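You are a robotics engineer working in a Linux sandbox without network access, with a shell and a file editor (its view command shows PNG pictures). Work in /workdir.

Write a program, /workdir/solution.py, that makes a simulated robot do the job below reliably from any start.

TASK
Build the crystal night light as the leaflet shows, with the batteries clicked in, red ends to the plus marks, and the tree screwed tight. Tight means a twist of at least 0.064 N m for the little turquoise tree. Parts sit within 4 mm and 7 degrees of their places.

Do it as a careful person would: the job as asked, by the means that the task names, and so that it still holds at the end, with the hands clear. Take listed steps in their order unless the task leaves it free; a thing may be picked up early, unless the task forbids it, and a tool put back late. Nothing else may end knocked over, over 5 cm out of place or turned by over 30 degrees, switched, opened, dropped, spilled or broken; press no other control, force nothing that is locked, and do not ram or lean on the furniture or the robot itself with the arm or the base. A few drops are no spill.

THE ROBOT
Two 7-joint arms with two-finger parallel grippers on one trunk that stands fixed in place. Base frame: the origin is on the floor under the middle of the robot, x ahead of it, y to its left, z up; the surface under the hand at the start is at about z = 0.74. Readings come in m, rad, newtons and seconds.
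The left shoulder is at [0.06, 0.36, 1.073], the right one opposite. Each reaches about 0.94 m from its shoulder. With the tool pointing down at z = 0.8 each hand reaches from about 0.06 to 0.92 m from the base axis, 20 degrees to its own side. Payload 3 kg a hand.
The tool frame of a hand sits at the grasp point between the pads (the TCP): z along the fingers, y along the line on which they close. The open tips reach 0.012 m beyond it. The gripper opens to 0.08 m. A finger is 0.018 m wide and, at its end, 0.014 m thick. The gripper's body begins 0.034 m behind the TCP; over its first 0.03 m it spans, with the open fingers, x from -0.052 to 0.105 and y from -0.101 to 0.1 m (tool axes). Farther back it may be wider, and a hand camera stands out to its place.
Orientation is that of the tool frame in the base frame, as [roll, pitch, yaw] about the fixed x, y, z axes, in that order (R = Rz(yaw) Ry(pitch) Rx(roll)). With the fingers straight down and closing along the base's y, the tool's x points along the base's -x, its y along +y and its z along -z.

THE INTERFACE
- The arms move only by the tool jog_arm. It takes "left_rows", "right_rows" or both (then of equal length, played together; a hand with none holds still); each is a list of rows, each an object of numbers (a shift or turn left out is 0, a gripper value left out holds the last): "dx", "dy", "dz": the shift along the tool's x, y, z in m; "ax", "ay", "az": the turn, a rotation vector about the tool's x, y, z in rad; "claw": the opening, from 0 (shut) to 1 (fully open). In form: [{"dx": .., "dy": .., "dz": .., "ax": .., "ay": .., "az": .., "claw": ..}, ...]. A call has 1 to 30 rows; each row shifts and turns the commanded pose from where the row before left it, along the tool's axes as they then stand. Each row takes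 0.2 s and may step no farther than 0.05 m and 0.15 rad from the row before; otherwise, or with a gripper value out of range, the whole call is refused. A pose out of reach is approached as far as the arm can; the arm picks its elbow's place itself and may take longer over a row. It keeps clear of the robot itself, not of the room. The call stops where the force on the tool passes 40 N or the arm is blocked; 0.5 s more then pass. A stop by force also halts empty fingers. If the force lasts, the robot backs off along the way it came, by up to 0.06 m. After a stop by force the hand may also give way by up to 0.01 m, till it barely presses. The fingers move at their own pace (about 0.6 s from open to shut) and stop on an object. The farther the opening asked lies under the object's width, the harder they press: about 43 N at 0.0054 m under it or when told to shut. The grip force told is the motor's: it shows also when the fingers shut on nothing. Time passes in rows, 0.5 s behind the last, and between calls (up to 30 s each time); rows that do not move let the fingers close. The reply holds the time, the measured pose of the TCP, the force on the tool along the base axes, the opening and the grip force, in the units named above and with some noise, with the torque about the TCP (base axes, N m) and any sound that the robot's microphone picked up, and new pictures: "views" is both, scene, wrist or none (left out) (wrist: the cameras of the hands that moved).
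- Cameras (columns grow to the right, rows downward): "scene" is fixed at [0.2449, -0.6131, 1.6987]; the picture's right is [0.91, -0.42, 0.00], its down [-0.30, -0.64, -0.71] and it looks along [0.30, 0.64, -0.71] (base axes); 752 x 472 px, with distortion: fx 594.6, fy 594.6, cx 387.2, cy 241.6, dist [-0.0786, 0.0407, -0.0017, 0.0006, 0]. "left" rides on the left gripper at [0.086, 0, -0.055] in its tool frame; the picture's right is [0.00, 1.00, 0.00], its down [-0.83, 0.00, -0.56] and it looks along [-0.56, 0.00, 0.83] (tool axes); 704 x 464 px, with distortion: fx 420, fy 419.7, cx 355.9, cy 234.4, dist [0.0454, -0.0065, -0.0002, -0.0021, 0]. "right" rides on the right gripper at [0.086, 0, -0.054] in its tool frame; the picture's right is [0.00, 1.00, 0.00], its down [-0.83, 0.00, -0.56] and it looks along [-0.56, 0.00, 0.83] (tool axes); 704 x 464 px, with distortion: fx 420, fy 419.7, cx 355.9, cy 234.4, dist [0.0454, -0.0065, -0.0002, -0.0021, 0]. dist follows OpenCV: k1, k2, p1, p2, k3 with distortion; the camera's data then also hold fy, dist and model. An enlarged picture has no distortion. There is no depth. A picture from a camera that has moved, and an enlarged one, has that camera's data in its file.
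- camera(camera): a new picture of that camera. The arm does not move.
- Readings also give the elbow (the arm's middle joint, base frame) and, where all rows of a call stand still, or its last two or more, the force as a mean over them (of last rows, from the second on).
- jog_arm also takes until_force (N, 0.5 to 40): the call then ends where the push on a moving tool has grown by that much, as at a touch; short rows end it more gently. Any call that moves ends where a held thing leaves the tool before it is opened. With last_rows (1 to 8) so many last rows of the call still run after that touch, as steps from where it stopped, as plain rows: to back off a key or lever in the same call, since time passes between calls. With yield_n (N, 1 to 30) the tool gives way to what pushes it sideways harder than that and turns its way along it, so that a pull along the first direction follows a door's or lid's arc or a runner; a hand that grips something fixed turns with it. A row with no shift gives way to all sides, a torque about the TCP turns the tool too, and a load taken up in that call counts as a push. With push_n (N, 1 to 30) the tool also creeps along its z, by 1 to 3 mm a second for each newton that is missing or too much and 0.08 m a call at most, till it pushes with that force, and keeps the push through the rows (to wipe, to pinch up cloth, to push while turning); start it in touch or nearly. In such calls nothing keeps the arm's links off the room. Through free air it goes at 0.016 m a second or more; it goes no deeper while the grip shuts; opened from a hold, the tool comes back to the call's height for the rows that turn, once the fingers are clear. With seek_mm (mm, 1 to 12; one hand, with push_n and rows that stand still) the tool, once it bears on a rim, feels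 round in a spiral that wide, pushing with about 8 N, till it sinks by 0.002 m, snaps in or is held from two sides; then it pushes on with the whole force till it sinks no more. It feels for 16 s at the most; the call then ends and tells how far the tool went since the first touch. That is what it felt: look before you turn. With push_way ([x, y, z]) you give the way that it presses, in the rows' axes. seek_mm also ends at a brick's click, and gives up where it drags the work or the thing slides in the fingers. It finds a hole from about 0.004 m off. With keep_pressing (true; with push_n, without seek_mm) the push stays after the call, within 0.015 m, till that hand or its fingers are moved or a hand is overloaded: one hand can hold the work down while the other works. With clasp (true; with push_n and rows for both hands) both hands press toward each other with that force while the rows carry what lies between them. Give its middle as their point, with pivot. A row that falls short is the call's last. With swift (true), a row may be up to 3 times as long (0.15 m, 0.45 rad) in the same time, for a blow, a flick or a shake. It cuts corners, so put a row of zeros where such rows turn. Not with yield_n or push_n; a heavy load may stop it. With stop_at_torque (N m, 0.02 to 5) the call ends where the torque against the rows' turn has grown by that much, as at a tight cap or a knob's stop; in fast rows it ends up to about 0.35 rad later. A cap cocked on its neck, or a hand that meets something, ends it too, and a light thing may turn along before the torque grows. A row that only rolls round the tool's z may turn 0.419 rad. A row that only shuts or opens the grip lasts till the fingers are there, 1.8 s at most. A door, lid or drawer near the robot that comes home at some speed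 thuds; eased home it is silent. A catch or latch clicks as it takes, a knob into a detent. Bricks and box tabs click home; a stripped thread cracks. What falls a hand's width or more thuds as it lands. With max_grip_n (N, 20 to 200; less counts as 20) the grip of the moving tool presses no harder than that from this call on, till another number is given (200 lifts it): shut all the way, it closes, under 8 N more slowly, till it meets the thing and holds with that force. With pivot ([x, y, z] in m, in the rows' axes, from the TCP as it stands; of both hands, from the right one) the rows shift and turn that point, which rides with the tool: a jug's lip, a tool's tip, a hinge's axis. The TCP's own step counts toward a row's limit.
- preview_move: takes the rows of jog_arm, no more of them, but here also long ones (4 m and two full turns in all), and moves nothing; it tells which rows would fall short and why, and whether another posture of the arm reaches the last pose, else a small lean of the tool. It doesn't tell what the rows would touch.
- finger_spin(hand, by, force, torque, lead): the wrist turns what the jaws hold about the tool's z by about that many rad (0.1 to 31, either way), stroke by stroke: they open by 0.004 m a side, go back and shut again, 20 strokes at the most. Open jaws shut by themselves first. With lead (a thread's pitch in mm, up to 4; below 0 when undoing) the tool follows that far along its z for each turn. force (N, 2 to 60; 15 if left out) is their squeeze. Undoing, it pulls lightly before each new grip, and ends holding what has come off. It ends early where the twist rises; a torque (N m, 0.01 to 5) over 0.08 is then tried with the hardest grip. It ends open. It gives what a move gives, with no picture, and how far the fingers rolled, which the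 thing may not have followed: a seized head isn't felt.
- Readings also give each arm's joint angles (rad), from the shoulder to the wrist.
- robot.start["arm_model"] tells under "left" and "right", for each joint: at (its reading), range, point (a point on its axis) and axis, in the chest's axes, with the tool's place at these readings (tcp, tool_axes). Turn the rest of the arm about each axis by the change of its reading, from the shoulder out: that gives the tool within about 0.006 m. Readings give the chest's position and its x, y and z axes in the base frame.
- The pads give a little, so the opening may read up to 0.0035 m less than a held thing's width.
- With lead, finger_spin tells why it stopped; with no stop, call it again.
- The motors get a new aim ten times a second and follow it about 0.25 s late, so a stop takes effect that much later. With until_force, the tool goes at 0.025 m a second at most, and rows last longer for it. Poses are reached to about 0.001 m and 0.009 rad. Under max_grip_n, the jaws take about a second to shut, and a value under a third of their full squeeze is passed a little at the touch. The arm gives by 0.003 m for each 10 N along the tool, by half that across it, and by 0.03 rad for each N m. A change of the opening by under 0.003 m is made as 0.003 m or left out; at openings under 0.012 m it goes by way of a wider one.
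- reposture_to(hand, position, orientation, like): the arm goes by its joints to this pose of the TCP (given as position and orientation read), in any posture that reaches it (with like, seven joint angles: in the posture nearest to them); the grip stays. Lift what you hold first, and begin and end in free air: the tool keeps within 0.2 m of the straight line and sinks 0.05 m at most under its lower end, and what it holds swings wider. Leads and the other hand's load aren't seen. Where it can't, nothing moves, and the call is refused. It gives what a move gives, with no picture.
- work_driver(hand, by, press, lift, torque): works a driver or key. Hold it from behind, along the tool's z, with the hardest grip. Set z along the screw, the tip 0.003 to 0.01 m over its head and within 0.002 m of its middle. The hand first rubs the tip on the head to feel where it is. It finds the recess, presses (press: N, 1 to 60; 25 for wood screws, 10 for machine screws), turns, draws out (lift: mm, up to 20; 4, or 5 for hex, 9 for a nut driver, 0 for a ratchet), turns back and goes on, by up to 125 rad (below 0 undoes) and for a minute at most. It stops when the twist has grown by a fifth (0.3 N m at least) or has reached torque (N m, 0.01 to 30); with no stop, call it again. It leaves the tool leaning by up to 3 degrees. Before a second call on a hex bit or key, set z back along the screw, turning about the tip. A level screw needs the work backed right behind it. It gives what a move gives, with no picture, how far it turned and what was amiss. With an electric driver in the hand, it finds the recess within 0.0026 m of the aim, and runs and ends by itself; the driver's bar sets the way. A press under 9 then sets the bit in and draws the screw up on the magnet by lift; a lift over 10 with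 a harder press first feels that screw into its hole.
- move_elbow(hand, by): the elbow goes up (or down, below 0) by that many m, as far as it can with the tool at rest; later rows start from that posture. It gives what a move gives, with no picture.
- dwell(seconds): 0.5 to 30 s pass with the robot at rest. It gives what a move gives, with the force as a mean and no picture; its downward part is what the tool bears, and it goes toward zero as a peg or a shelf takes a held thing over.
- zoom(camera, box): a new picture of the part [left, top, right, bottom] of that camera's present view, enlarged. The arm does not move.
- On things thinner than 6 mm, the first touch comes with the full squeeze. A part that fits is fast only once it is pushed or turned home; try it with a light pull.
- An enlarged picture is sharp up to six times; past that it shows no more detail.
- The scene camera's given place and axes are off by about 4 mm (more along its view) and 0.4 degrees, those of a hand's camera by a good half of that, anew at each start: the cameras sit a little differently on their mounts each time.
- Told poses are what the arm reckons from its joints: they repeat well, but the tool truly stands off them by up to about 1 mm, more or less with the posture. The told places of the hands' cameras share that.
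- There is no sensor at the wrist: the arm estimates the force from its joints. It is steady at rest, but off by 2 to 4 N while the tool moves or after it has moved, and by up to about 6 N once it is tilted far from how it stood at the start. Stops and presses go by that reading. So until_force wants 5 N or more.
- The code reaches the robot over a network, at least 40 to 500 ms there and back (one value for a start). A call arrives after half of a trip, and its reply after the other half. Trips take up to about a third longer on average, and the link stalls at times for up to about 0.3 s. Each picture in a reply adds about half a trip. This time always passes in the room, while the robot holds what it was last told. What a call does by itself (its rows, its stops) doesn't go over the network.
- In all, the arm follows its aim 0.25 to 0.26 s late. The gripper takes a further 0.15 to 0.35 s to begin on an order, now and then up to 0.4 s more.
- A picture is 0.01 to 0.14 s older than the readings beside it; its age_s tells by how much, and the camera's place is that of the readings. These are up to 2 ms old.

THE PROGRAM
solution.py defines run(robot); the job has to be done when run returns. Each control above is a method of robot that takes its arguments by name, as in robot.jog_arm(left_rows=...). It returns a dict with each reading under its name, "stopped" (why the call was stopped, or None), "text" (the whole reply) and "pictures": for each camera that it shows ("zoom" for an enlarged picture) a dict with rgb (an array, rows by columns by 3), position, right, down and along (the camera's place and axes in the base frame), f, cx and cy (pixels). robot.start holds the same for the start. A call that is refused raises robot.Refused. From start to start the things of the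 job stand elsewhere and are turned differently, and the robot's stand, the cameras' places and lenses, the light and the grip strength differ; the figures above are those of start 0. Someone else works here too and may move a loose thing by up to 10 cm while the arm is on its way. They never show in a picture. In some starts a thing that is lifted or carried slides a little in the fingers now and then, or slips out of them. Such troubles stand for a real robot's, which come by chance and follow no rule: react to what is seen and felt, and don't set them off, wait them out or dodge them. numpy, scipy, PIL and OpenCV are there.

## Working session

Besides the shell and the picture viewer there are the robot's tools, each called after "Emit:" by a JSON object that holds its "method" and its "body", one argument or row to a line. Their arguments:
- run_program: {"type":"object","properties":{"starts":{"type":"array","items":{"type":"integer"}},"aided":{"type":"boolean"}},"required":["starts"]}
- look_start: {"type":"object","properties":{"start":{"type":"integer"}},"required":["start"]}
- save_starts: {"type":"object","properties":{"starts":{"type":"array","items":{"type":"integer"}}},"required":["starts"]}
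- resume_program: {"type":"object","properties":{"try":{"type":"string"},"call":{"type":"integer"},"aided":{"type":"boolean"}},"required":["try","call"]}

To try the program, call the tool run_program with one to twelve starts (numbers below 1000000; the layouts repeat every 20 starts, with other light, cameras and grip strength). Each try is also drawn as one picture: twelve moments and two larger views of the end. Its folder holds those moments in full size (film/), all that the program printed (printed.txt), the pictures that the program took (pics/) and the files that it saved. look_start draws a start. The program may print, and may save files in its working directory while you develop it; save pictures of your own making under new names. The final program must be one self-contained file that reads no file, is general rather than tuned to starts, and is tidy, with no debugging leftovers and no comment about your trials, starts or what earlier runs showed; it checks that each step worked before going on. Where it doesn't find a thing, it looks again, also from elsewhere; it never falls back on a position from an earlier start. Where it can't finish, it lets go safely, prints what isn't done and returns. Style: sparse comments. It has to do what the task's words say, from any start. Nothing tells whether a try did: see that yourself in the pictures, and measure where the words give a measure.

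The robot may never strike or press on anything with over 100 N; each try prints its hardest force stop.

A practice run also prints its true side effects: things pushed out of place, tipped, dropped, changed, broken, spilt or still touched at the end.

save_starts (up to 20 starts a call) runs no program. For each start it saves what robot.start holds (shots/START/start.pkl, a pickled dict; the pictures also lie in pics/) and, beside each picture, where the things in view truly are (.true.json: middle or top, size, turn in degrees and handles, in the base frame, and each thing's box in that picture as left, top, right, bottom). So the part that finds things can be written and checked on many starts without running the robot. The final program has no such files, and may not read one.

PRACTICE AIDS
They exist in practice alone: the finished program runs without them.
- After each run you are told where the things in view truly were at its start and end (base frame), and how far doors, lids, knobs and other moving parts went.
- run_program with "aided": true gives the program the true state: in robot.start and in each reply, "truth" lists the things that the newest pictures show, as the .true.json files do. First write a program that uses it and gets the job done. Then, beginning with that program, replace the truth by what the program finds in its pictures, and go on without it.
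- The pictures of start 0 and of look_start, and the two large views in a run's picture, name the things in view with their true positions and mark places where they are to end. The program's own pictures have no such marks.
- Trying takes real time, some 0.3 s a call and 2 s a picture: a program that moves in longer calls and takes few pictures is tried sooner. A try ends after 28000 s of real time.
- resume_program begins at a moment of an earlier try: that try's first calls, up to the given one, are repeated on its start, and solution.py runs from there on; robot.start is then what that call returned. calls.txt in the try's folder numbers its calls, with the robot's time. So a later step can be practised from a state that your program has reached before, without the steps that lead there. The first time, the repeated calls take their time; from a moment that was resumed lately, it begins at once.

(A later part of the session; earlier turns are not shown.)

```bash
cd /workdir; cat src/a_geom.py src/b_vision.py
```

```text
"""Builds the crystal night light. The left arm does the work; the right one steps in where the left is cramped."""
from collections import namedtuple
from dataclasses import dataclass, replace
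from itertools import product

import cv2
import numpy as np
from scipy.ndimage import gaussian_filter1d
from scipy.optimize import least_squares
from scipy.spatial.transform import Rotation

MM = 0.001
DEG = np.pi / 180
X, Y, Z = np.eye(3)


class Trouble(Exception):
    """A step did not work."""


class Misfit(Trouble):
    """The part in the fingers has to be set down and taken anew."""


class Stuck(Trouble):
    """The arm did not get where it was sent; another posture may do better."""


# ---------------------------------------------------------------- geometry

def pose(position=(0, 0, 0), axes=None):
    T = np.eye(4)
    T[:3, 3] = position
    if axes is not None:
        T[:3, :3] = axes
    return T


def pinned(point, places, axes):
    """Poses with these axes that put the point on each of the places."""
    poses = np.tile(np.eye(4), (len(places), 1, 1))
    poses[:, :3, :3], poses[:, :3, 3] = axes, places - axes @ point
    return poses


def shift(x=0.0, y=0.0, z=0.0):
    return pose((x, y, z))


def turn(axis, angle):
    return pose(axes=Rotation.from_rotvec(np.asarray(axis) * angle).as_matrix())


def nudge(step):
    return pose(step[:3], Rotation.from_rotvec(step[3:]).as_matrix())


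def rigid(T):
    return nudge(step_of(T))


def step_of(T):
    return np.r_[T[:3, 3], Rotation.from_matrix(T[:3, :3]).as_rotvec()]


def inv(T):
    return pose(-T[:3, :3].T @ T[:3, 3], T[:3, :3].T)


def carry(T, points):
    return np.asarray(points) @ T[:3, :3].T + T[:3, 3]


def unit(v):
    return v / np.linalg.norm(v, axis=-1, keepdims=True)


def flat(position, yaw=0.0):
    return pose(position) @ turn(Z, yaw)


def spun(T, order):
    return [T @ turn(Z, 2 * np.pi * k / order) for k in range(order)]


def yaw_of(T):
    return np.arctan2(T[1, 0] - T[0, 1], T[0, 0] + T[1, 1])


def lean_of(T):
    return np.arccos(np.clip(T[2, 2], -1, 1))


def along(position, axis):
    """A pose whose z is the axis and whose y is level."""
    z = unit(np.asarray(axis, float))
    y = unit(np.cross(Z, z)) if abs(z[2]) < 0.9999 else Y
    return pose(position, np.column_stack([np.cross(y, z), y, z]))


def apart(A, B):
    return np.linalg.norm(A[:3, 3] - B[:3, 3])


def angle_between(A, B):
    return np.linalg.norm(step_of(inv(A) @ B)[3:])


def ring(radius, z, x=0.0, y=0.0, n=32):
    a = np.arange(n) * 2 * np.pi / n
    return np.column_stack([x + radius * np.cos(a), y + radius * np.sin(a), np.full(n, z)]) * MM


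def rod(radius, z0, z1, x=0.0, y=0.0, n=32):
    return np.vstack([ring(radius, z0, x, y, n), ring(radius, z1, x, y, n)])


def grid(xs, ys, zs):
    return np.stack(np.meshgrid(xs, ys, zs, indexing='ij'), -1).reshape(-1, 3) * MM


def slab(half_x, half_y, z0, z1, x=0.0, y=0.0):
    return grid((x - half_x, x + half_x), (y - half_y, y + half_y), (z0, z1))


def skin(solid, spacing):
    """Points on the faces of a cuboid."""
    low, high = solid.min(0), solid.max(0)
    points = grid(*[np.linspace(a, b, int(np.ceil((b - a) / spacing)) + 1) / MM for a, b in zip(low, high)])
    return points[(np.isclose(points, low) | np.isclose(points, high)).any(1)]


class Box:
    def __init__(self, solid, T, grow=0.0):
        self.corners = carry(T, solid)
        self.centre, self.axes = self.corners.mean(0), T[:3, :3]
        self.half = np.ptp(solid, axis=0) / 2 + grow

    def gap(self, points):
        d = np.array([np.abs(points @ axis - self.centre @ axis) - half for axis, half in zip(self.axes.T, self.half)])
        return np.sqrt((np.maximum(d, 0) ** 2).sum(0)) + np.minimum(d.max(0), 0)

    def hides(self, points, eye):
        start, way = (eye - self.centre) @ self.axes, (points - eye) @ self.axes + 1e-12
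        a, b = (-self.half - start) / way, (self.half - start) / way
        enter, leave = np.minimum(a, b).max(-1), np.maximum(a, b).min(-1)
        return (enter < leave) & (leave > 0) & (enter < 1)


# ---------------------------------------------------------------- pictures

# Colour mixes that rise where a picture passes into a shape of that colour.
TONES = {
    'light': (0.33, 0.34, 0.33), 'dark': (-0.33, -0.34, -0.33), 'white': (0, 0, 1),
    'blue': (-1, 0, 1), 'red': (1, -0.7, -0.3), 'green': (-0.8, 1, -0.2),
    'pink': (0.8, -1.6, 0.8), 'brass': (0.4, 0.6, -1), 'wood': (1, 0, -1),
    'copper': (1, -0.8, -0.2), 'gold': (1, 0, 0),
}

# Colours by each channel's share of the mean, and that mean against the table's.
COLOURS = {
    'blue': lambda r, g, b, v: (b > 1.3) & (r < 0.85) & (b > g + 0.35) & (v > 0.25),
    'red': lambda r, g, b, v: (r > 1.45) & (g < 0.8) & (v > 0.25),
    'green': lambda r, g, b, v: (g > 1.3) & (b < g - 0.45),
    'teal': lambda r, g, b, v: (r < 0.8) & (g > 1.08) & (np.abs(b - g) < 0.33),
    'pink': lambda r, g, b, v: (r > 1.08) & (g < 0.93) & (b > g + 0.02) & (v > 0.5),
    'brass': lambda r, g, b, v: (b < 0.58) & (g > 1.02) & (r > 1.25),
    'copper': lambda r, g, b, v: (r > 1.14) & (g < 0.99) & (b < g - 0.04) & (v > 0.5),
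    'walnut': lambda r, g, b, v: (r > 1.13) & (g < 1) & (b < g) & (v < 0.7),
    'wood': lambda r, g, b, v: (r > 1.2) & (g > 0.96) & (g < 1.04) & (b < 0.8) & (v > 0.6),
    'pale': lambda r, g, b, v: (r > 1.1) & (g > 1.03) & (b > 0.6) & (b < 0.85) & (v > 0.95),
    'white': lambda r, g, b, v: (np.abs(r - b) < 0.2) & (v > 1.25),
    'grey': lambda r, g, b, v: (np.abs(r - b) < 0.16) & (np.abs(g - 1) < 0.05) & (v > 0.5) & (v < 1.4),
    'black': lambda r, g, b, v: (np.abs(r - b) < 0.3) & (v < 0.55),
}

# A convex shape (or, with loop, an outline in order). Solid ones hide what lies behind them.
Shape = namedtuple('Shape', 'points tone solid loop', defaults=(False, False))
Edges = namedtuple('Edges', 'points normals targets found roughness')


def pick_pixels(image, pixels):
    h, w = image.shape[:2]
    return image[np.int32(np.clip(pixels[..., 1] + 0.5, 0, h - 1)), np.int32(np.clip(pixels[..., 0] + 0.5, 0, w - 1))]


class View:
    """A picture, free of distortion, with its camera's place and the boxes that ride in front of it."""

    def __init__(self, picture, tool, mount, blockers):
        self.tool = tool
        self.T = tool @ mount
        self.f = picture['f']
        self.centre = np.array([picture['cx'], picture['cy']]) - 0.5
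        rgb = np.asarray(picture['rgb'], np.float32)
        if picture.get('dist') is not None:
            K = np.array([[self.f, 0, self.centre[0]], [0, self.f, self.centre[1]], [0, 0, 1]])
            lens = K.copy()
            lens[1, 1] = picture.get('fy', self.f)
            maps = cv2.initUndistortRectifyMap(lens, np.asarray(picture['dist'], float), None, K,
                                               rgb.shape[1::-1], cv2.CV_32FC1)
            rgb = cv2.remap(rgb, *maps, cv2.INTER_CUBIC, borderMode=cv2.BORDER_REPLICATE)
        self.rgb = cv2.GaussianBlur(rgb, (0, 0), 0.8)
        self.blockers = blockers
        self.layers = {}
        covered = np.zeros(rgb.shape[:2], np.uint8)
        for box in blockers:
            self.paint(covered, box.corners)
        self.clear = covered == 0

    def balance(self, grey):
        """Scales the channels so that this colour becomes an even 115."""
        self.rgb *= np.float32(115 / grey)
        self.layers.clear()

    def colour(self, name, blur=0):
        """Where the picture has this colour; with blur, fading out over so many pixels around."""
        if blur:
            return np.exp(-cv2.distanceTransform(np.uint8(~self.colour(name)), cv2.DIST_L2, 3) / blur)
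        if 'shares' not in self.layers:
            mean = self.rgb.mean(2) + 1
            self.layers['shares'] = [*np.moveaxis((self.rgb + 1) / mean[..., None], 2, 0), mean / 115]
        if ('colour', name) not in self.layers:
            self.layers['colour', name] = COLOURS[name](*self.layers['shares'])
        return self.layers['colour', name]

    def tone(self, name, distance):
        if name == 'teal':
            size = 2 * int(4 * MM * self.f / distance) + 1
            round_brush = cv2.getStructuringElement(cv2.MORPH_ELLIPSE, (size, size))
            crown = cv2.morphologyEx(np.uint8(self.colour(name)), cv2.MORPH_CLOSE, round_brush)
            return cv2.blur(np.float32(crown) * 15 * size, (size // 2 | 1,) * 2)
        if name not in self.layers:
            self.layers[name] = self.rgb @ np.float32(TONES[name])
        return self.layers[name]

    def depth(self, points):
        return (points - self.T[:3, 3]) @ self.T[:3, 2]

    def project(self, points):
        c = (points - self.T[:3, 3]) @ self.T[:3, :3]
        return self.f * c[..., :2] / np.maximum(c[..., 2:], 0.01) + self.centre

    def on_plane(self, pixels, z):
        d = (pixels - self.centre) / self.f
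        rays = np.column_stack([d, np.ones(len(d))]) @ self.T[:3, :3].T
        return self.T[:3, 3] + rays * (z - self.T[2, 3]) / np.minimum(rays[:, 2:], -0.02)

    def paint(self, mask, points):
        hull = cv2.convexHull(np.int32(self.project(points) + 0.5))
        cv2.fillConvexPoly(mask, hull, 1)
        cv2.polylines(mask, [hull], True, 1, 4)

    def frames(self, pixels):
        return ((pixels > 4) & (pixels < np.array(self.rgb.shape[1::-1]) - 5)).all(-1)

    def sees(self, points, others=()):
        seen = self.frames(self.project(points))
        for box in (*self.blockers, *others):
            seen[seen] = ~box.hides(points[seen], self.T[:3, 3])
        return seen


def outline(view, shape, T):
    """Points along a shape's outline in a view, in the part's frame, and their normals in the picture."""
    pixels = view.project(carry(T, shape.points))
    a = np.arange(len(pixels)) if shape.loop else cv2.convexHull(np.float32(pixels), returnPoints=False).ravel()
    b = np.roll(a, -1)
    sides = pixels[b] - pixels[a]
    lengths = np.linalg.norm(sides, axis=1) + 1e-9
    ends = np.cumsum(lengths)
    n = int(np.clip(ends[-1] / 4, 12, 240))
    s = (np.arange(n) + 0.5) * ends[-1] / n
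    k = np.searchsorted(ends, s)
    t = (1 - (ends[k] - s) / lengths[k])[:, None]
    sense = np.sign(np.sum(pixels[a, 0] * sides[:, 1] - pixels[a, 1] * sides[:, 0])) or 1
    return shape.points[a[k]] * (1 - t) + shape.points[b[k]] * t, sense * sides[k, ::-1] * (1, -1) / lengths[k, None]


def visible_outline(view, model, T, others):
    """The model's outline where nothing hides it: points, normals and tones."""
    ranks = [(not s.solid, np.linalg.norm(carry(T, s.points.mean(0)) - view.T[:3, 3])) for s in model]
    covered = np.zeros(view.rgb.shape[:2], np.uint8)
    pieces = [(np.zeros((0, 3)), np.zeros((0, 2)), np.zeros(0, str))]
    for i in sorted(range(len(model)), key=ranks.__getitem__):
        shape = model[i]
        corners = carry(T, shape.points)
        if view.depth(corners).min() < 0.02:
            continue
        if shape.tone:
            points, normals = outline(view, shape, T)
            free = pick_pixels(covered, view.project(carry(T, points))) == 0
            pieces.append((points[free], normals[free], np.full(free.sum(), shape.tone)))
        if shape.solid:
            view.paint(covered, corners)
    points, normals, tones = map(np.concatenate, zip(*pieces))
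    seen = view.sees(carry(T, points), others)
    return points[seen], normals[seen], tones[seen]


def find_edges(view, model, T, reach, others):
    """Looks, across the model's visible outline, for the colour steps that belong there."""
    points, normals, tones = visible_outline(view, model, T, others)
    pixels = view.project(carry(T, points))
    targets, found = np.sum(pixels * normals, 1), np.zeros(len(points), bool)
    roughness = np.where(tones == 'teal', 3, 1)
    for tone in set(tones):
        own = tones == tone
        distance = np.median(view.depth(carry(T, points[own])))
        span = int(np.clip((reach + (roughness[own][0] - 1) * MM) * view.f / distance, 2, 60))
        offsets = np.arange(-span - 4, span + 5, dtype=np.float32)
        lines = np.float32(pixels[own, None] + offsets[:, None] * normals[own, None])
        profile = cv2.remap(view.tone(tone, distance), lines[..., 0], lines[..., 1], cv2.INTER_LINEAR,
                            borderMode=cv2.BORDER_REPLICATE)
        fall = -gaussian_filter1d(profile, 1.0, order=1)
        k = np.argmax(fall[:, 4:-4] * (1 - 0.5 * (offsets[4:-4] / span) ** 2), 1) + 4
        before, peak, after = (fall[np.arange(len(k)), k + d] for d in (-1, 0, 1))
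        fine = np.clip(0.5 * (after - before) / np.maximum(2 * peak - before - after, 1e-6), -1, 1)
        found[own] = (peak > max(2.0, 0.2 * np.percentile(peak, 75))) & (np.abs(fine) < 1)
        targets[own] += offsets[k] + fine
    return Edges(points, normals, targets, found, roughness)


def misfit(view, edges, T):
    """How far each found edge lies from the model's, in m across the view."""
    world = carry(T, edges.points)
    pixels = np.sum(view.project(world) * edges.normals, 1) - edges.targets
    return pixels * view.depth(world) / view.f / edges.roughness


def agreement(views, model, T, tolerance, others=(), trust=0, wanted=0):
    """The share of the visible outline, or of so many wanted points, that is found; trust, if none is visible."""
    good = []
    for view in views:
        edges = find_edges(view, model, T, 2 * tolerance, others)
        good.append(edges.found & (np.abs(misfit(view, edges, T)) < tolerance))
    good = np.concatenate(good)
    return (good.sum() + 5 * trust) / (max(len(good), wanted) + 5)


def settle(errors, amount, reach):
    """A robust step toward small errors. The amounts are in units of how far each is likely to be off."""
    e = errors(amount)
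    if len(e) < 6:
        return amount
    unity = np.eye(len(amount))
    J = np.column_stack([(errors(amount + d) - e) / 1e-3 for d in unity * 1e-3])
    change = np.zeros(len(amount))
    for scale in reach * np.array([1, 0.6, 0.4, 0.3, 0.25, 0.25, 0.25]):
        weights = (1 + ((e + J @ change) / scale) ** 2) ** -2 / scale ** 2 * min(25 / len(e), 1)
        change = -np.linalg.solve((J.T * weights) @ J + unity, (J.T * weights) @ e + amount)
    return amount + change


def fit(views, model, T, frame, play, reaches, others=()):
    """Moves the model onto its edges. play: how far it is likely off, along and about the frame's axes."""
    def placed(a):
        return frame @ nudge(a * play) @ inv(frame) @ T

    def errors(a):
        return np.concatenate([misfit(view, edges, placed(a))[edges.found] for view, edges in sets])

    amount = np.zeros(6)
    for reach in reaches:
        sets = [(view, find_edges(view, model, placed(amount), reach * MM, others)) for view in views]
        amount = settle(errors, amount, reach * MM)
    return rigid(placed(amount))


def own_edges(view, model, T, others):
    """The model's edges in a view whose camera may sit off in any way, if they are there."""
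    poses = [fit([view], model, pose(depth * MM * view.T[:3, 2]) @ T, view.T, leeway(5, 6, 0.3, 0.3),
                 (10, 7, 5, 3, 2, 1.2, 0.8), others) for depth in (0, 8, -8)]
    shares = [agreement([view], model, own, 0.8 * MM, others) for own in poses]
    log('own', np.array(shares))
    return find_edges(view, model, poses[np.argmax(shares)], MM, others) if max(shares) > 0.5 else None


def fit_mount(sets, rough, T):
    """From views and their edges: the camera's place on the hand, the model's pose, and the worst view's misfit."""
    def misfits(a):
        mount, placed = rough @ nudge(a[:6] * leeway(3, 6, 0.3, 0.3)), T @ nudge(a[6:] * leeway(5, 0, 0, 3))
        for view, _ in sets:
            view.T = view.tool @ mount
        return mount, placed, [misfit(view, edges, placed)[edges.found] for view, edges in sets]

    amount = np.zeros(12)
    for reach in (12 * MM, 4 * MM):
        amount = settle(lambda a: np.concatenate(misfits(a)[2]), amount, reach)
    mount, placed, errors = misfits(amount)
    return mount, placed, max(np.percentile(np.abs(e), 75) for e in errors)


def leeway(level, height, tilt, yaw):
    return np.array([level * MM, level * MM, height * MM, tilt * DEG, tilt * DEG, yaw * DEG])
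```

```bash
cd /workdir; cat src/c_parts.py src/d_arm.py
```

```text
# ---------------------------------------------------------------- the kit (sizes in mm)

# A place for the fingers: the middle, the lines they may close on, the width there, how far below
# the middle the tips reach, and the cost of choosing it.
Hold = namedtuple('Hold', 'middle lines width reach cost')


@dataclass(eq=False)
class Kind:
    name: str
    shapes: list                    # its outlines in pictures
    solids: list                    # cuboids to keep clear of
    spots: list                     # (colour, points) that tell it apart; the search starts from the first
    pitch: float                    # spacing of that search
    count: int = 1
    rests: tuple = (np.eye(4),)     # how it can lie on a level top
    heights: tuple = (0,)           # how high over the table that top can be
    yaws: tuple = (0, 90)           # the turns that look different
    steepest: float = 50            # how far it may lean after a fall
    twins: tuple = (0,)             # turns about its own z that look nearly alike
    marks: tuple = ()               # spots that tell those turns apart
    flips: tuple = ()               # end-for-end turns that look nearly alike when it lies
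    holds: tuple = ()
    squeeze: float = 40
    is_round: bool = False

    def __post_init__(self):
        corners = np.vstack(self.solids)
        self.middle = (corners.min(0) + corners.max(0)) / 2
        self.skin = np.vstack([skin(solid, 10 * MM) for solid in self.solids])

    def lookalikes(self, T):
        turns = [turn(Z, twin * DEG) for twin in self.twins] if lean_of(T) < 0.9 else [pose(), *self.flips]
        return [T @ turned for turned in turns]


BAYS = (0, -30, 30)
PINS = ((39, 18), (39, -18), (-39, -18))
SOCKETS = tuple(product((-33, 33), repeat=2))
PLINTH, BOARD_SEAT, BATTERY_SEAT, COVER_TOP, BOSS_TOP, SOCKET_DEPTH = 18, 41.6, 30.9, 49, 61.4, 8
ALL_ROUND = unit(ring(1, 0, n=24)[:12])


def rim(half_x, half_y, z, n=4):
    """Points round a rectangle, beginning at a corner."""
    t = np.linspace(-1, 1, n + 1)
    points = grid(t * half_x, t * half_y, [z])
    return points[(np.abs(grid(t, t, [0])) > 0.99 * MM).any(1)]


def plus_mark(x, y, z):
    arm = np.array([(5.5, 1.25), (1.25, 1.25), (1.25, 5.5)])
    xy = np.vstack([arm @ np.linalg.matrix_power([[0, 1], [-1, 0]], k) for k in range(4)])
    return np.column_stack([xy + (x, y), np.full(12, z)]) * MM


def make_base():
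    shapes = [Shape(slab(65.3, 65.3, 0.7, 16.7), 'wood'),
              Shape(np.vstack([slab(48.2, 48.2, 16.7, 19.5), slab(45.5, 45.5, 19.5, 21.7)]), 'blue')]
    solids = [slab(66, 66, 0, PLINTH), slab(48.5, 48.5, 0, 21.6), slab(4, 4, 0, BOARD_SEAT, -39, 18)]
    for y in BAYS:
        shapes += [Shape(plus_mark(37.4, y + 0.9, 21.7), 'red', loop=True),
                   Shape(slab(4.25, 1, 21.7, 21.7, -37.2, y), 'light')]
        for side in (-1, 1):
            shapes += [Shape(slab(1.45, 5.9, 21.7, 34.7, side * 27.6, y), None, True),
                       Shape(slab(1.45, 5.9, 34.7, 34.8, side * 27.6, y), 'light', True)]
            solids += [slab(3, 10.5, 0, 31, side * 17, y), slab(1.5, 6, 0, 34.7, side * 27.6, y)]
    for x, y in PINS:
        shapes += [Shape(rod(3.95, 21.7, BOARD_SEAT, x, y, 16), 'brass', True),
                   Shape(rod(2, BOARD_SEAT, 48, x, y, 8), None, True)]
        solids += [slab(4, 4, 0, BOARD_SEAT, x, y), slab(2, 2, 0, 48, x, y)]
    shapes.append(Shape(rod(4, 21.7, BOARD_SEAT, -39, 18, 12), None, True))
    spots = [('walnut', rim(59, 59, PLINTH)), ('black', rim(44, 44, 21.7, 2)), ('red', grid([37.4], BAYS, [21.7]))]
    marks = [('red', np.vstack([ring(1.5, 21.7, 37.4, y + 0.9, 4) for y in BAYS]))]
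    return Kind('base', shapes, solids, spots, 6, twins=(0, 90, 180, 270), marks=marks)


def make_battery():
    shapes = [Shape(rod(7.16, -25.2, 12.5), 'blue', True), Shape(rod(7.16, 12.5, 23.5), 'red', True),
              Shape(rod(2.7, 23.5, 25.2, n=8), None, True)]
    spots = [('blue', grid([0], [0, -4, 4], (-6, -22, -14, 6))), ('red', grid([0], [0, -4, 4], (17, 21)))]
    holds = [Hold((0, 0, z), [Y], 14.3, reach, abs(z) / 8 + (6 - reach) / 2)
             for z in (0, -3, 3, -12, 12, -19, 19) for reach in (6, 4, 1.8)]
    holds += [Hold((0, 0, z), [carry(turn(Z, roll * DEG), Y) for roll in (-10, 10)], 14.3, reach, 4 + abs(z) / 8 - reach / 2)
              for z in (0, -3, 3) for reach in (3, 1.8)]
    holds += [Hold((0, y, 0), [Z], 50.4, reach, 1.5 + abs(y) / 5 + (6 - reach) / 3) for y in (0, -5, 5) for reach in (6, 3)]
    return Kind('battery', shapes, [slab(7, 7, -25.2, 25.2)], spots, 3.5, 3, (along((0, 0, 7.16 * MM), X),),
                (0, 6, 12, 18, 24, 30), (0, 360), 180, holds=holds, squeeze=60, is_round=True)


def make_board():
    shapes = [Shape(slab(44.8, 39.7, 0, 1.9), 'green'), Shape(slab(12.7, 8.5, 1.9, 11.8), 'dark', True)]
    shapes += [Shape(ring(5.2, 1.9, x, y), 'gold') for x, y in PINS]
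    shapes += [Shape(slab(3.45, 3.45, 1.9, 3.2, x, y), 'gold', True) for x, y in SOCKETS]
    spots = [('green', np.vstack([rim(41.5, 36.5, 2, 2), grid((-20, 20), (-36, 36), [2]), grid([-39], [18], [2])])),
             ('black', slab(7, 4, 12, 12)), ('brass', np.vstack([ring(3.8, 2, x, y, 2) for x, y in PINS]))]
    holds = [Hold((0, 0, 7), [Y], 17, 3.8, 0), Hold((0, 0, 7), [X], 25.4, 3.8, 0.2)]
    marks = [('brass', ring(4.1, 1.9, 39, -18, 10)), ('green', ring(3.5, 1.9, -39, 18, 10))]
    return Kind('board', shapes, [slab(45, 40, 0, 1.8), slab(12.7, 8.5, 0, 11.8)], spots, 5,
                heights=(0, 16, 35), yaws=(0, 180), twins=(0, 180), marks=marks, holds=holds)


def make_cover():
    shapes = [Shape(slab(53.9, 53.9, 37.1, COVER_TOP), 'white'), Shape(rod(11.9, COVER_TOP, BOSS_TOP), 'brass', True),
              Shape(rod(3, BOSS_TOP, 70.5, n=8), None, True)]
    shapes += [Shape(ring(8.5, COVER_TOP, x, y), 'dark') for x, y in SOCKETS]
    spots = [('brass', ring(7.5, BOSS_TOP, n=6)), ('white', rim(49, 49, COVER_TOP))]
    solids = [slab(54, 54, 0, COVER_TOP - 0.2), slab(10, 10, 0, BOSS_TOP - 0.2), slab(2.5, 2.5, 0, 70.5)]
    return Kind('cover', shapes, solids, spots, 4, heights=(0, PLINTH),
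                holds=[Hold((0, 0, 55.5), ALL_ROUND, 23.8, 5.3, 0)], squeeze=70)


def make_crystal():
    shapes = [Shape(np.vstack([rod(8, 0.3, 27, n=6), ring(0.5, 37.2, n=6)]), 'pink', True)]
    spots = [('pink', np.vstack([grid([0], [0], (17, 33)), rod(5, 3, 25, n=4)]))]
    lines = unit(ring(1, 0, n=12)[:6])
    holds = [Hold((0, 0, 19.5), lines[1::2], 13.9, 7, 0), Hold((0, 0, 19.5), lines[::2], 16, 6, 1.5),
             Hold((0, 0, 23), lines[1::2], 13.9, 4, 3), Hold((0, 0, 5), [X], 16, 6, 4), Hold((0, 0, 27), [X], 16, 6, 5)]
    holds += [Hold((x, 0, 18.7), [Z], 37.4, 6, 4 + abs(x) / 4) for x in (0, -4, 4)]
    lying = shift(z=6.93 * MM) @ turn(X, np.pi / 2)
    return Kind('crystal', shapes, [slab(7.5, 7, 0, 37.5)], spots, 3, 4, (np.eye(4), lying), (0, 17, 63), (0, 360),
                130, (0, 20, 40), flips=(shift(z=31 * MM) @ turn(Y, np.pi),), holds=holds)


def make_tree():
    crown = np.vstack([ring(24.5 * np.cos(a), 56.3 + 12 * np.sin(a), n=20) for a in np.linspace(-1.4, 1.4, 7)])
    shapes = [Shape(rod(12.7, 0.4, 11.6), 'brass', True), Shape(crown, 'teal', True),
              Shape(rod(3.5, 12, 46, n=8), None, True)]
    spots = [('teal', np.vstack([ring(0, 56, n=1), ring(17, 56, n=8)])), ('brass', ring(9, 6, n=8))]
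    solids = [slab(11.5, 11.5, 0, 12), slab(4, 4, 0, 50), slab(22, 22, 45, 68)]
    lying = shift(z=12.3 * MM) @ turn(Y, 75.3 * DEG)
    upended = shift(z=68.3 * MM) @ turn(Y, np.pi)
    holds = [Hold((0, 0, 56.3), ALL_ROUND, 50, 14, 0), Hold((0, 0, 6), ALL_ROUND, 25.4, 12, 0),
             Hold((-8, 0, 56.3), [Z], 25, 3, 6)]
    return Kind('tree', shapes, solids, spots, 4, 1, (np.eye(4), lying, upended), (0, 17, 67, 82), (0, 360),
                180, holds=holds, squeeze=28, is_round=True)


def make_case():
    shapes = [Shape(rod(11.6, 150.5, 163.5), 'brass', True)]
    for a in (-56.6, 56.6):
        for z in (0, 141.2):
            shapes += [Shape(slab(55, 1.6, z, z + 3.3, 0, a), 'copper', True),
                       Shape(slab(1.6, 55, z, z + 3.3, a, 0), 'copper', True)]
        shapes += [Shape(slab(1.65, 1.65, 0, 144.5, a, b), 'copper', True) for b in (-56.7, 56.7)]
    spots = [('brass', ring(6, 163.5, n=6)), ('copper', np.vstack([rim(56.6, 56.6, 143), rim(56.6, 56.6, 72, 1)]))]
    return Kind('case', shapes, [slab(58.3, 58.3, 0, 144.5), slab(11, 11, 0, 164)], spots, 2.5, heights=(0, PLINTH),
                steepest=100, holds=[Hold((0, 0, 157), ALL_ROUND, 23.2, 10, 0)], squeeze=70)


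def make_wood(name, half_x, half_y, height, ribs, yaws):
    spots = [('wood', rim(half_x - 4, half_y - 4, height)), ('grey', rim(half_x + 13, half_y + 13, 0, 2))]
    return Kind(name, [Shape(slab(half_x, half_y, 0, height), 'wood')], [slab(half_x, half_y, 0, height + ribs)],
                spots, 6, yaws=yaws)


def make_stand():
    shelves = [slab(26, 97, 14, 23, x) for x in (-78, 0, 78)]
    bare = np.vstack([grid((0, -19, 19), (0, -70, 70), [23]), grid((0, -19, 19), (-93, 93), [23])])
    spots = [('pale', np.vstack([bare + x * MM * X for x in (0, -78, 78)]))]
    return Kind('stand', [Shape(s, 'brass') for s in shelves], [slab(105, 97, 0, 23), slab(4, 97, 0, 64, 147)],
                spots, 6, yaws=(0, 1))


def make_leaflet():
    """A folded card. Its frame leans back with the front, from the middle of the lower edge."""
    leaning = turn(Y, 20 * DEG)
    margin = np.vstack([grid([0], (200, 130, 60, -60, -130, -200), [9]), grid([0], (-202, 202), (50, 100))])
    beside = np.vstack([grid([-10], np.linspace(-200, 200, 6), [0]), grid([-3], (-222, 222), [0])])
    return Kind('leaflet', [Shape(grid([0], (-210, 210), (2, 282)), 'light')], [grid((0, 100), (-211, 211), (-5, 284))],
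                [('white', margin), ('grey', carry(inv(leaning), beside))], 12, 2, (leaning,), yaws=(-24, 25))


BASE, BATTERY, BOARD, COVER = make_base(), make_battery(), make_board(), make_cover()
CRYSTAL, TREE, CASE = make_crystal(), make_tree(), make_case()
LEAFLET, STAND = make_leaflet(), make_stand()
BLOCK, REST = make_wood('block', 42, 42, 17, 0, (0, 90)), make_wood('rest', 55, 20, 12, 4, (0, 180))
SET_COVER = replace(COVER, heights=(PLINTH,))
LAMP = Kind('lamp', [], [slab(54, 54, 0, PLINTH + COVER_TOP), slab(41, 41, 0, 97)], [], 0)

# ---------------------------------------------------------------- the arms

DOWN = turn(Y, np.pi)
CAMERA = pose((0.086, 0, -0.055)) @ turn(Y, -34.2 * DEG) @ turn(Z, np.pi / 2)
TIP = 12.3 * MM
TWIST = 0.09
PARKED = {'left': (0, -0.45, 0, 1.7, 0, 1.3, 0), 'right': (-0.36, -0.45, 0, 2.4, 0, 1.19, -0.36)}


def finger_solids(width):
    inner = width / 2 / MM
    return [grid(xs, (side * (inner + a), side * (inner + b)), zs) for side in (-1, 1)
            for xs, a, b, zs in (((-9, 9), 0, 14, (-8, TIP / MM)), ((-10, 10), 9, 21, (-17, -8)),
                                 ((-11, 11), 11, 27, (-36, -17)))]


def make_hand():
    """The shut hand as points, the room that each wants, and the side to which each moves on opening."""
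    pieces = [(skin(solid, 6 * MM), 0.3, np.sign(solid[0, 1] + solid[-1, 1])) for solid in finger_solids(0)]
    pieces += [(grid(range(-9, 10, 3), side * np.linspace(0, 14, 7), [TIP / MM]), 0.3, side) for side in (-1, 1)]
    pieces += [(skin(grid((-21, 21), (-99, 99), (-37, -37)), 9 * MM), 3.5, 0),
               (skin(grid((-23, 23), (-102, 102), (-150, -50)), 25 * MM), 4, 0),
               (skin(grid((-52, -30), (-17, 17), (-83, -46)), 12 * MM), 3, 0),
               (carry(CAMERA, skin(grid((-17, 17), (-12, 12), (-25, 1)), 12 * MM)), 4, 0),
               (grid([0], [0], range(-245, -130, 27)), 56, 0)]
    table = np.vstack([np.column_stack([p, np.full(len(p), room * MM), np.full(len(p), side)]) for p, room, side in pieces])
    return table[:, :3], table[:, 3], table[:, 4]


HAND, HAND_ROOM, HAND_SIDE = make_hand()


def hand_points(tools, widths):
    local = HAND + np.reshape(widths, (-1, 1, 1)) / 2 * HAND_SIDE[:, None] * Y
    return local @ tools[:, :3, :3].swapaxes(1, 2) + tools[:, None, :3, 3]


def backed(tools, distance):
    """Tool poses drawn back, half way between straight up and along the fingers."""
    tools = np.array(tools)
    tools[..., :3, 3] += distance * unit(Z - tools[..., :3, 2])
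    return tools


class Chain:
    """Kinematics of one arm, for many postures at once."""

    def __init__(self, start, hand):
        model = start['arm_model'][hand]
        chest = pose(start['chest position'], np.transpose(start['chest axes']))
        self.rest = np.array(model['at'])
        self.low, self.high = np.transpose(model['range'])
        self.points = carry(chest, model['point'])
        self.axes = unit(np.array(model['axis']) @ chest[:3, :3].T)
        self.tool = chest @ pose(model['tcp'], Rotation.from_matrix(np.transpose(model['tool_axes'])).as_matrix())
        shoulder, upper, elbow, wrist = self.points[[0, 2, 3, 4]]
        self.sense = -np.sign(self.axes[0, 2])
        hinge, back, side = self.axes[3:6] * [[1], [self.sense], [1]]
        balls = [(3, (shoulder + upper) / 2, 75), (3, upper, 70), (3, elbow + 0.055 * hinge, 75),
                 (3, elbow - 0.055 * hinge, 75), (4, wrist + 0.37 * back, 75), (4, wrist + 0.3 * back, 72),
                 (5, wrist + 0.22 * back, 68), (5, wrist + 0.15 * back - 0.065 * side, 55),
                 (5, wrist + 0.07 * back - 0.085 * side, 52), (5, wrist - 0.075 * side, 66), (5, wrist, 66),
                 (7, carry(self.tool, -0.235 * Z), 56), (7, carry(self.tool, -0.15 * Z), 56)]
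        self.ball_links, self.ball_points, radii = map(np.array, zip(*balls))
        self.ball_radii = radii * MM
        self.column = Box(grid((-98, 98), (-85, 85), (-400, 90)), pose(shoulder))

    def links(self, q):
        frames = [np.tile(np.eye(4), (len(q), 1, 1))]
        for point, axis, angle in zip(self.points, self.axes, (q - self.rest).T):
            joint = frames[0].copy()
            joint[:, :3, :3] = Rotation.from_rotvec(angle[:, None] * axis).as_matrix()
            joint[:, :3, 3] = point - joint[:, :3, :3] @ point
            frames.append(frames[-1] @ joint)
        return np.stack(frames, 1)

    def tools(self, q):
        return self.links(q)[:, 7] @ self.tool

    def balls(self, q):
        links = self.links(q)[:, self.ball_links]
        return np.einsum('nkij,kj->nki', links[..., :3, :3], self.ball_points) + links[..., :3, 3]

    def own_room(self, q):
        """The spare room between forearm and wrist and the arm's own shoulder."""
        balls = self.balls(q)[:, 6:] - self.points[0]
        axis = self.links(q)[:, 1, None, :3, :3] @ self.axes[1]
        cheek = axis * np.clip((balls * axis).sum(-1, keepdims=True), -0.075, 0.075)
        gaps = np.minimum(np.linalg.norm(balls - cheek, axis=-1), np.linalg.norm(balls[..., :2], axis=-1) - 0.04
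                          + np.maximum(balls[..., 2], 0))
        return (gaps - self.ball_radii[6:]).min(1) - 0.068

    def solve(self, targets, q, as_jogged=False):
        """Postures near q that reach the targets, and which of them do. A jog does not shun the joints' ends."""
        for _ in range(25):
            links = self.links(q)
            tools = links[:, 7] @ self.tool
            twist = Rotation.from_matrix(targets[:, :3, :3] @ tools[:, :3, :3].swapaxes(1, 2)).as_rotvec()
            error = np.hstack([targets[:, :3, 3] - tools[:, :3, 3], 0.25 * twist])
            axes = np.einsum('nkij,kj->nki', links[:, :7, :3, :3], self.axes)
            points = np.einsum('nkij,kj->nki', links[:, :7, :3, :3], self.points) + links[:, :7, :3, 3]
            J = np.concatenate([np.cross(axes, tools[:, None, :3, 3] - points), 0.25 * axes], 2)
            ease = 1 if as_jogged else np.clip(np.minimum(q - self.low, self.high - q) / 0.5, 0.15, 1)[..., None] ** 2
            step = (ease * J @ np.linalg.solve(J.swapaxes(1, 2) @ (ease * J) + 1e-4 * np.eye(6), error[..., None]))[..., 0]
            step /= np.maximum(np.abs(step).max(1, keepdims=True) / (0.12 if as_jogged else 0.4), 1)
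            q = np.clip(q + step, self.low + 0.06, self.high - 0.06)
        return q, np.linalg.norm(error, axis=1) < 0.5 * MM

    def seeds(self, targets):
        """For each target, postures to start from: the elbow up or swung aside, the wrist either way round."""
        offset = targets[:, :3, 3] - self.points[0]
        bearing = self.sense * np.arctan2(offset[:, 1], offset[:, 0])
        yaw = self.sense * np.arctan2(-targets[:, 0, 1], targets[:, 1, 1])
        q = np.tile([(0, 0.3, 0, 2.0, 0, 1.0, 0), (0.9, 0.5, -0.7, 2.2, 0.4, 1.0, 0), (-0.7, 0.4, 0.6, 2.2, -0.3, 1.0, 0),
                     (1.4, 0.8, -1.3, 2.2, 0.9, 1.0, -0.4), (0.6, 0.3, -0.4, 2.8, 1.3, 0.2, -1.2),
                     (0.6, 0.3, -0.4, 2.8, 2.3, 0.2, -2.1), (-0.6, 0.3, 0.4, 2.8, -1.3, 0.2, 1.2),
                     (-0.6, 0.3, 0.4, 2.8, -2.3, 0.2, 2.1)], (len(targets), 1, 1))
        q[..., 0] -= bearing[:, None]
        q[..., 6] = (q[..., 6] + (yaw - bearing)[:, None] + 0.8 + np.pi) % (2 * np.pi) - np.pi - 0.8
        return np.clip(q, self.low + 0.1, self.high - 0.1)

    def strain(self, q):
        room = np.minimum(q - self.low, self.high - q) - (0, 0, 0, 0, 0, 0.25, 0)
        lift = self.balls(q)[:, 2:4, 2].mean(1) - self.points[0, 2]
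        return 2 * np.exp(-room / 0.15).sum(1) + 2 * np.exp(-(q[:, 3] - 0.45) / 0.2) + 3 * (0.33 - lift)


class Arm:
    """One arm, its gripper and its camera."""

    def __init__(self, robot, hand):
        self.robot, self.hand = robot, hand
        self.chain = Chain(robot.start, hand)
        self.parked = np.array(PARKED[hand], float)
        self.mount, self.calibrated = CAMERA, False
        self.grey = np.full(3, 115.0)
        self.snapped = False
        self.note(robot.start)

    def note(self, reply):
        hand = self.hand
        self.T = pose(reply[f'{hand}_position'], Rotation.from_euler('xyz', reply[f'{hand}_orientation']).as_matrix())
        self.q = np.array(reply[f'{hand}_joint angles'])
        self.width = reply[f'{hand}_width']
        self.pressing = reply[f'{hand}_ft_force'][2] > 12
        self.stopped = reply.get('stopped')
        self.snapped |= 'snap' in str(reply.get('heard'))
        return reply

    def parked_boxes(self):
        chain, q = self.chain, self.parked[None]
        balls = [Box(slab(r, r, -r, r), pose(ball)) for ball, r in zip(chain.balls(q)[0], chain.ball_radii / MM)]
        return [chain.column, Box(grid((-55, 105), (-105, 105), (-150, 15)), chain.tools(q)[0]), *balls]

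    def jog(self, rows, **options):
        return self.note(self.robot.jog_arm(**{f'{self.hand}_rows': rows}, **options))

    def glide(self, goal, stride=15 * MM, **options):
        """A straight move in rows of about this stride. Tells whether it went all the way."""
        if self.pressing:
            self.push(5)  # A move that starts under load would jolt.
        step = step_of(inv(self.T) @ goal)
        n = int(np.clip(np.ceil(max(np.linalg.norm(step[:3]) / stride, np.linalg.norm(step[3:]) / 0.1)), 1, 30))
        stations = [nudge(step * k / n) for k in range(n + 1)]
        self.jog([dict(zip(('dx', 'dy', 'dz', 'ax', 'ay', 'az'), step_of(inv(a) @ b).tolist()))
                  for a, b in zip(stations, stations[1:])], **options)
        return not self.stopped

    def reach(self, goal, tolerance=1.2 * MM, **options):
        for _ in range(3):
            if apart(self.T, goal) < tolerance and angle_between(self.T, goal) < 7 * tolerance:
                return
            if not self.glide(goal, **options):
                raise Stuck(f'the hand was stopped: {self.stopped}')
        if apart(self.T, goal) > 2 * MM + tolerance:
            raise Stuck('the arm fell short')

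    def lower(self, goal):
        """Goes on till it touches. An early touch may be the noise of the force reading, so it feels again."""
        for _ in range(3):
            if self.glide(goal, 1.2 * MM, until_force=6) or apart(self.T, goal) < 7 * MM:
                return

    def push(self, force, **options):
        """Presses straight down."""
        self.jog([{}] * 12, push_n=force, push_way=(-self.T[2, :3]).tolist(), **options)

    def spin(self, angle):
        """Screws what the fingers hold in or out. Tells how far they rolled."""
        reply = self.robot.finger_spin(hand=self.hand, by=float(angle), force=20.0, torque=TWIST, lead=float(np.sign(angle)))
        return self.note(reply)['fingers rolled']

    def swing(self, q):
        """Goes to a posture by the joints, in legs: short ones where the wrist is straight or the arm refuses."""
        start, done = self.q, 0
        straight = min(start[5], q[5]) < 0.15 and max(start[5], q[5]) > -0.15
        leg = 1 / np.ceil(np.abs(q - start).max() / (0.2 if straight else 1) + 0.01)
        while done < 0.999:
            stop = start + min(done + leg, 1) * (q - start)
            T = self.chain.tools(stop[None])[0]
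            try:
                self.note(self.robot.reposture_to(hand=self.hand, position=T[:3, 3].tolist(), like=stop.tolist(),
                                                  orientation=Rotation.from_matrix(T[:3, :3]).as_euler('xyz').tolist()))
            except self.robot.Refused as refusal:
                if leg * np.abs(q - start).max() < 0.2:
                    raise Stuck(f'the arm refused a move: {refusal}') from refusal
                leg /= 2
                continue
            if self.stopped:
                raise Stuck(f'the arm was stopped: {self.stopped}')
            done += leg

    def open(self, width):
        self.jog([{'claw': float(np.clip(width / 0.08, 0, 1))}, {}])

    def shut(self, squeeze):
        self.jog([{'claw': 0.0}, {}, {}], max_grip_n=squeeze)

    def look(self, blockers=()):
        picture = self.jog([{}], views='wrist')['pictures'][self.hand]
        fingers = [Box(solid, self.T, 2 * MM) for solid in finger_solids(self.width)]
        view = View(picture, self.T, self.mount, [*fingers, *blockers])
        view.balance(self.grey)
        return view
```

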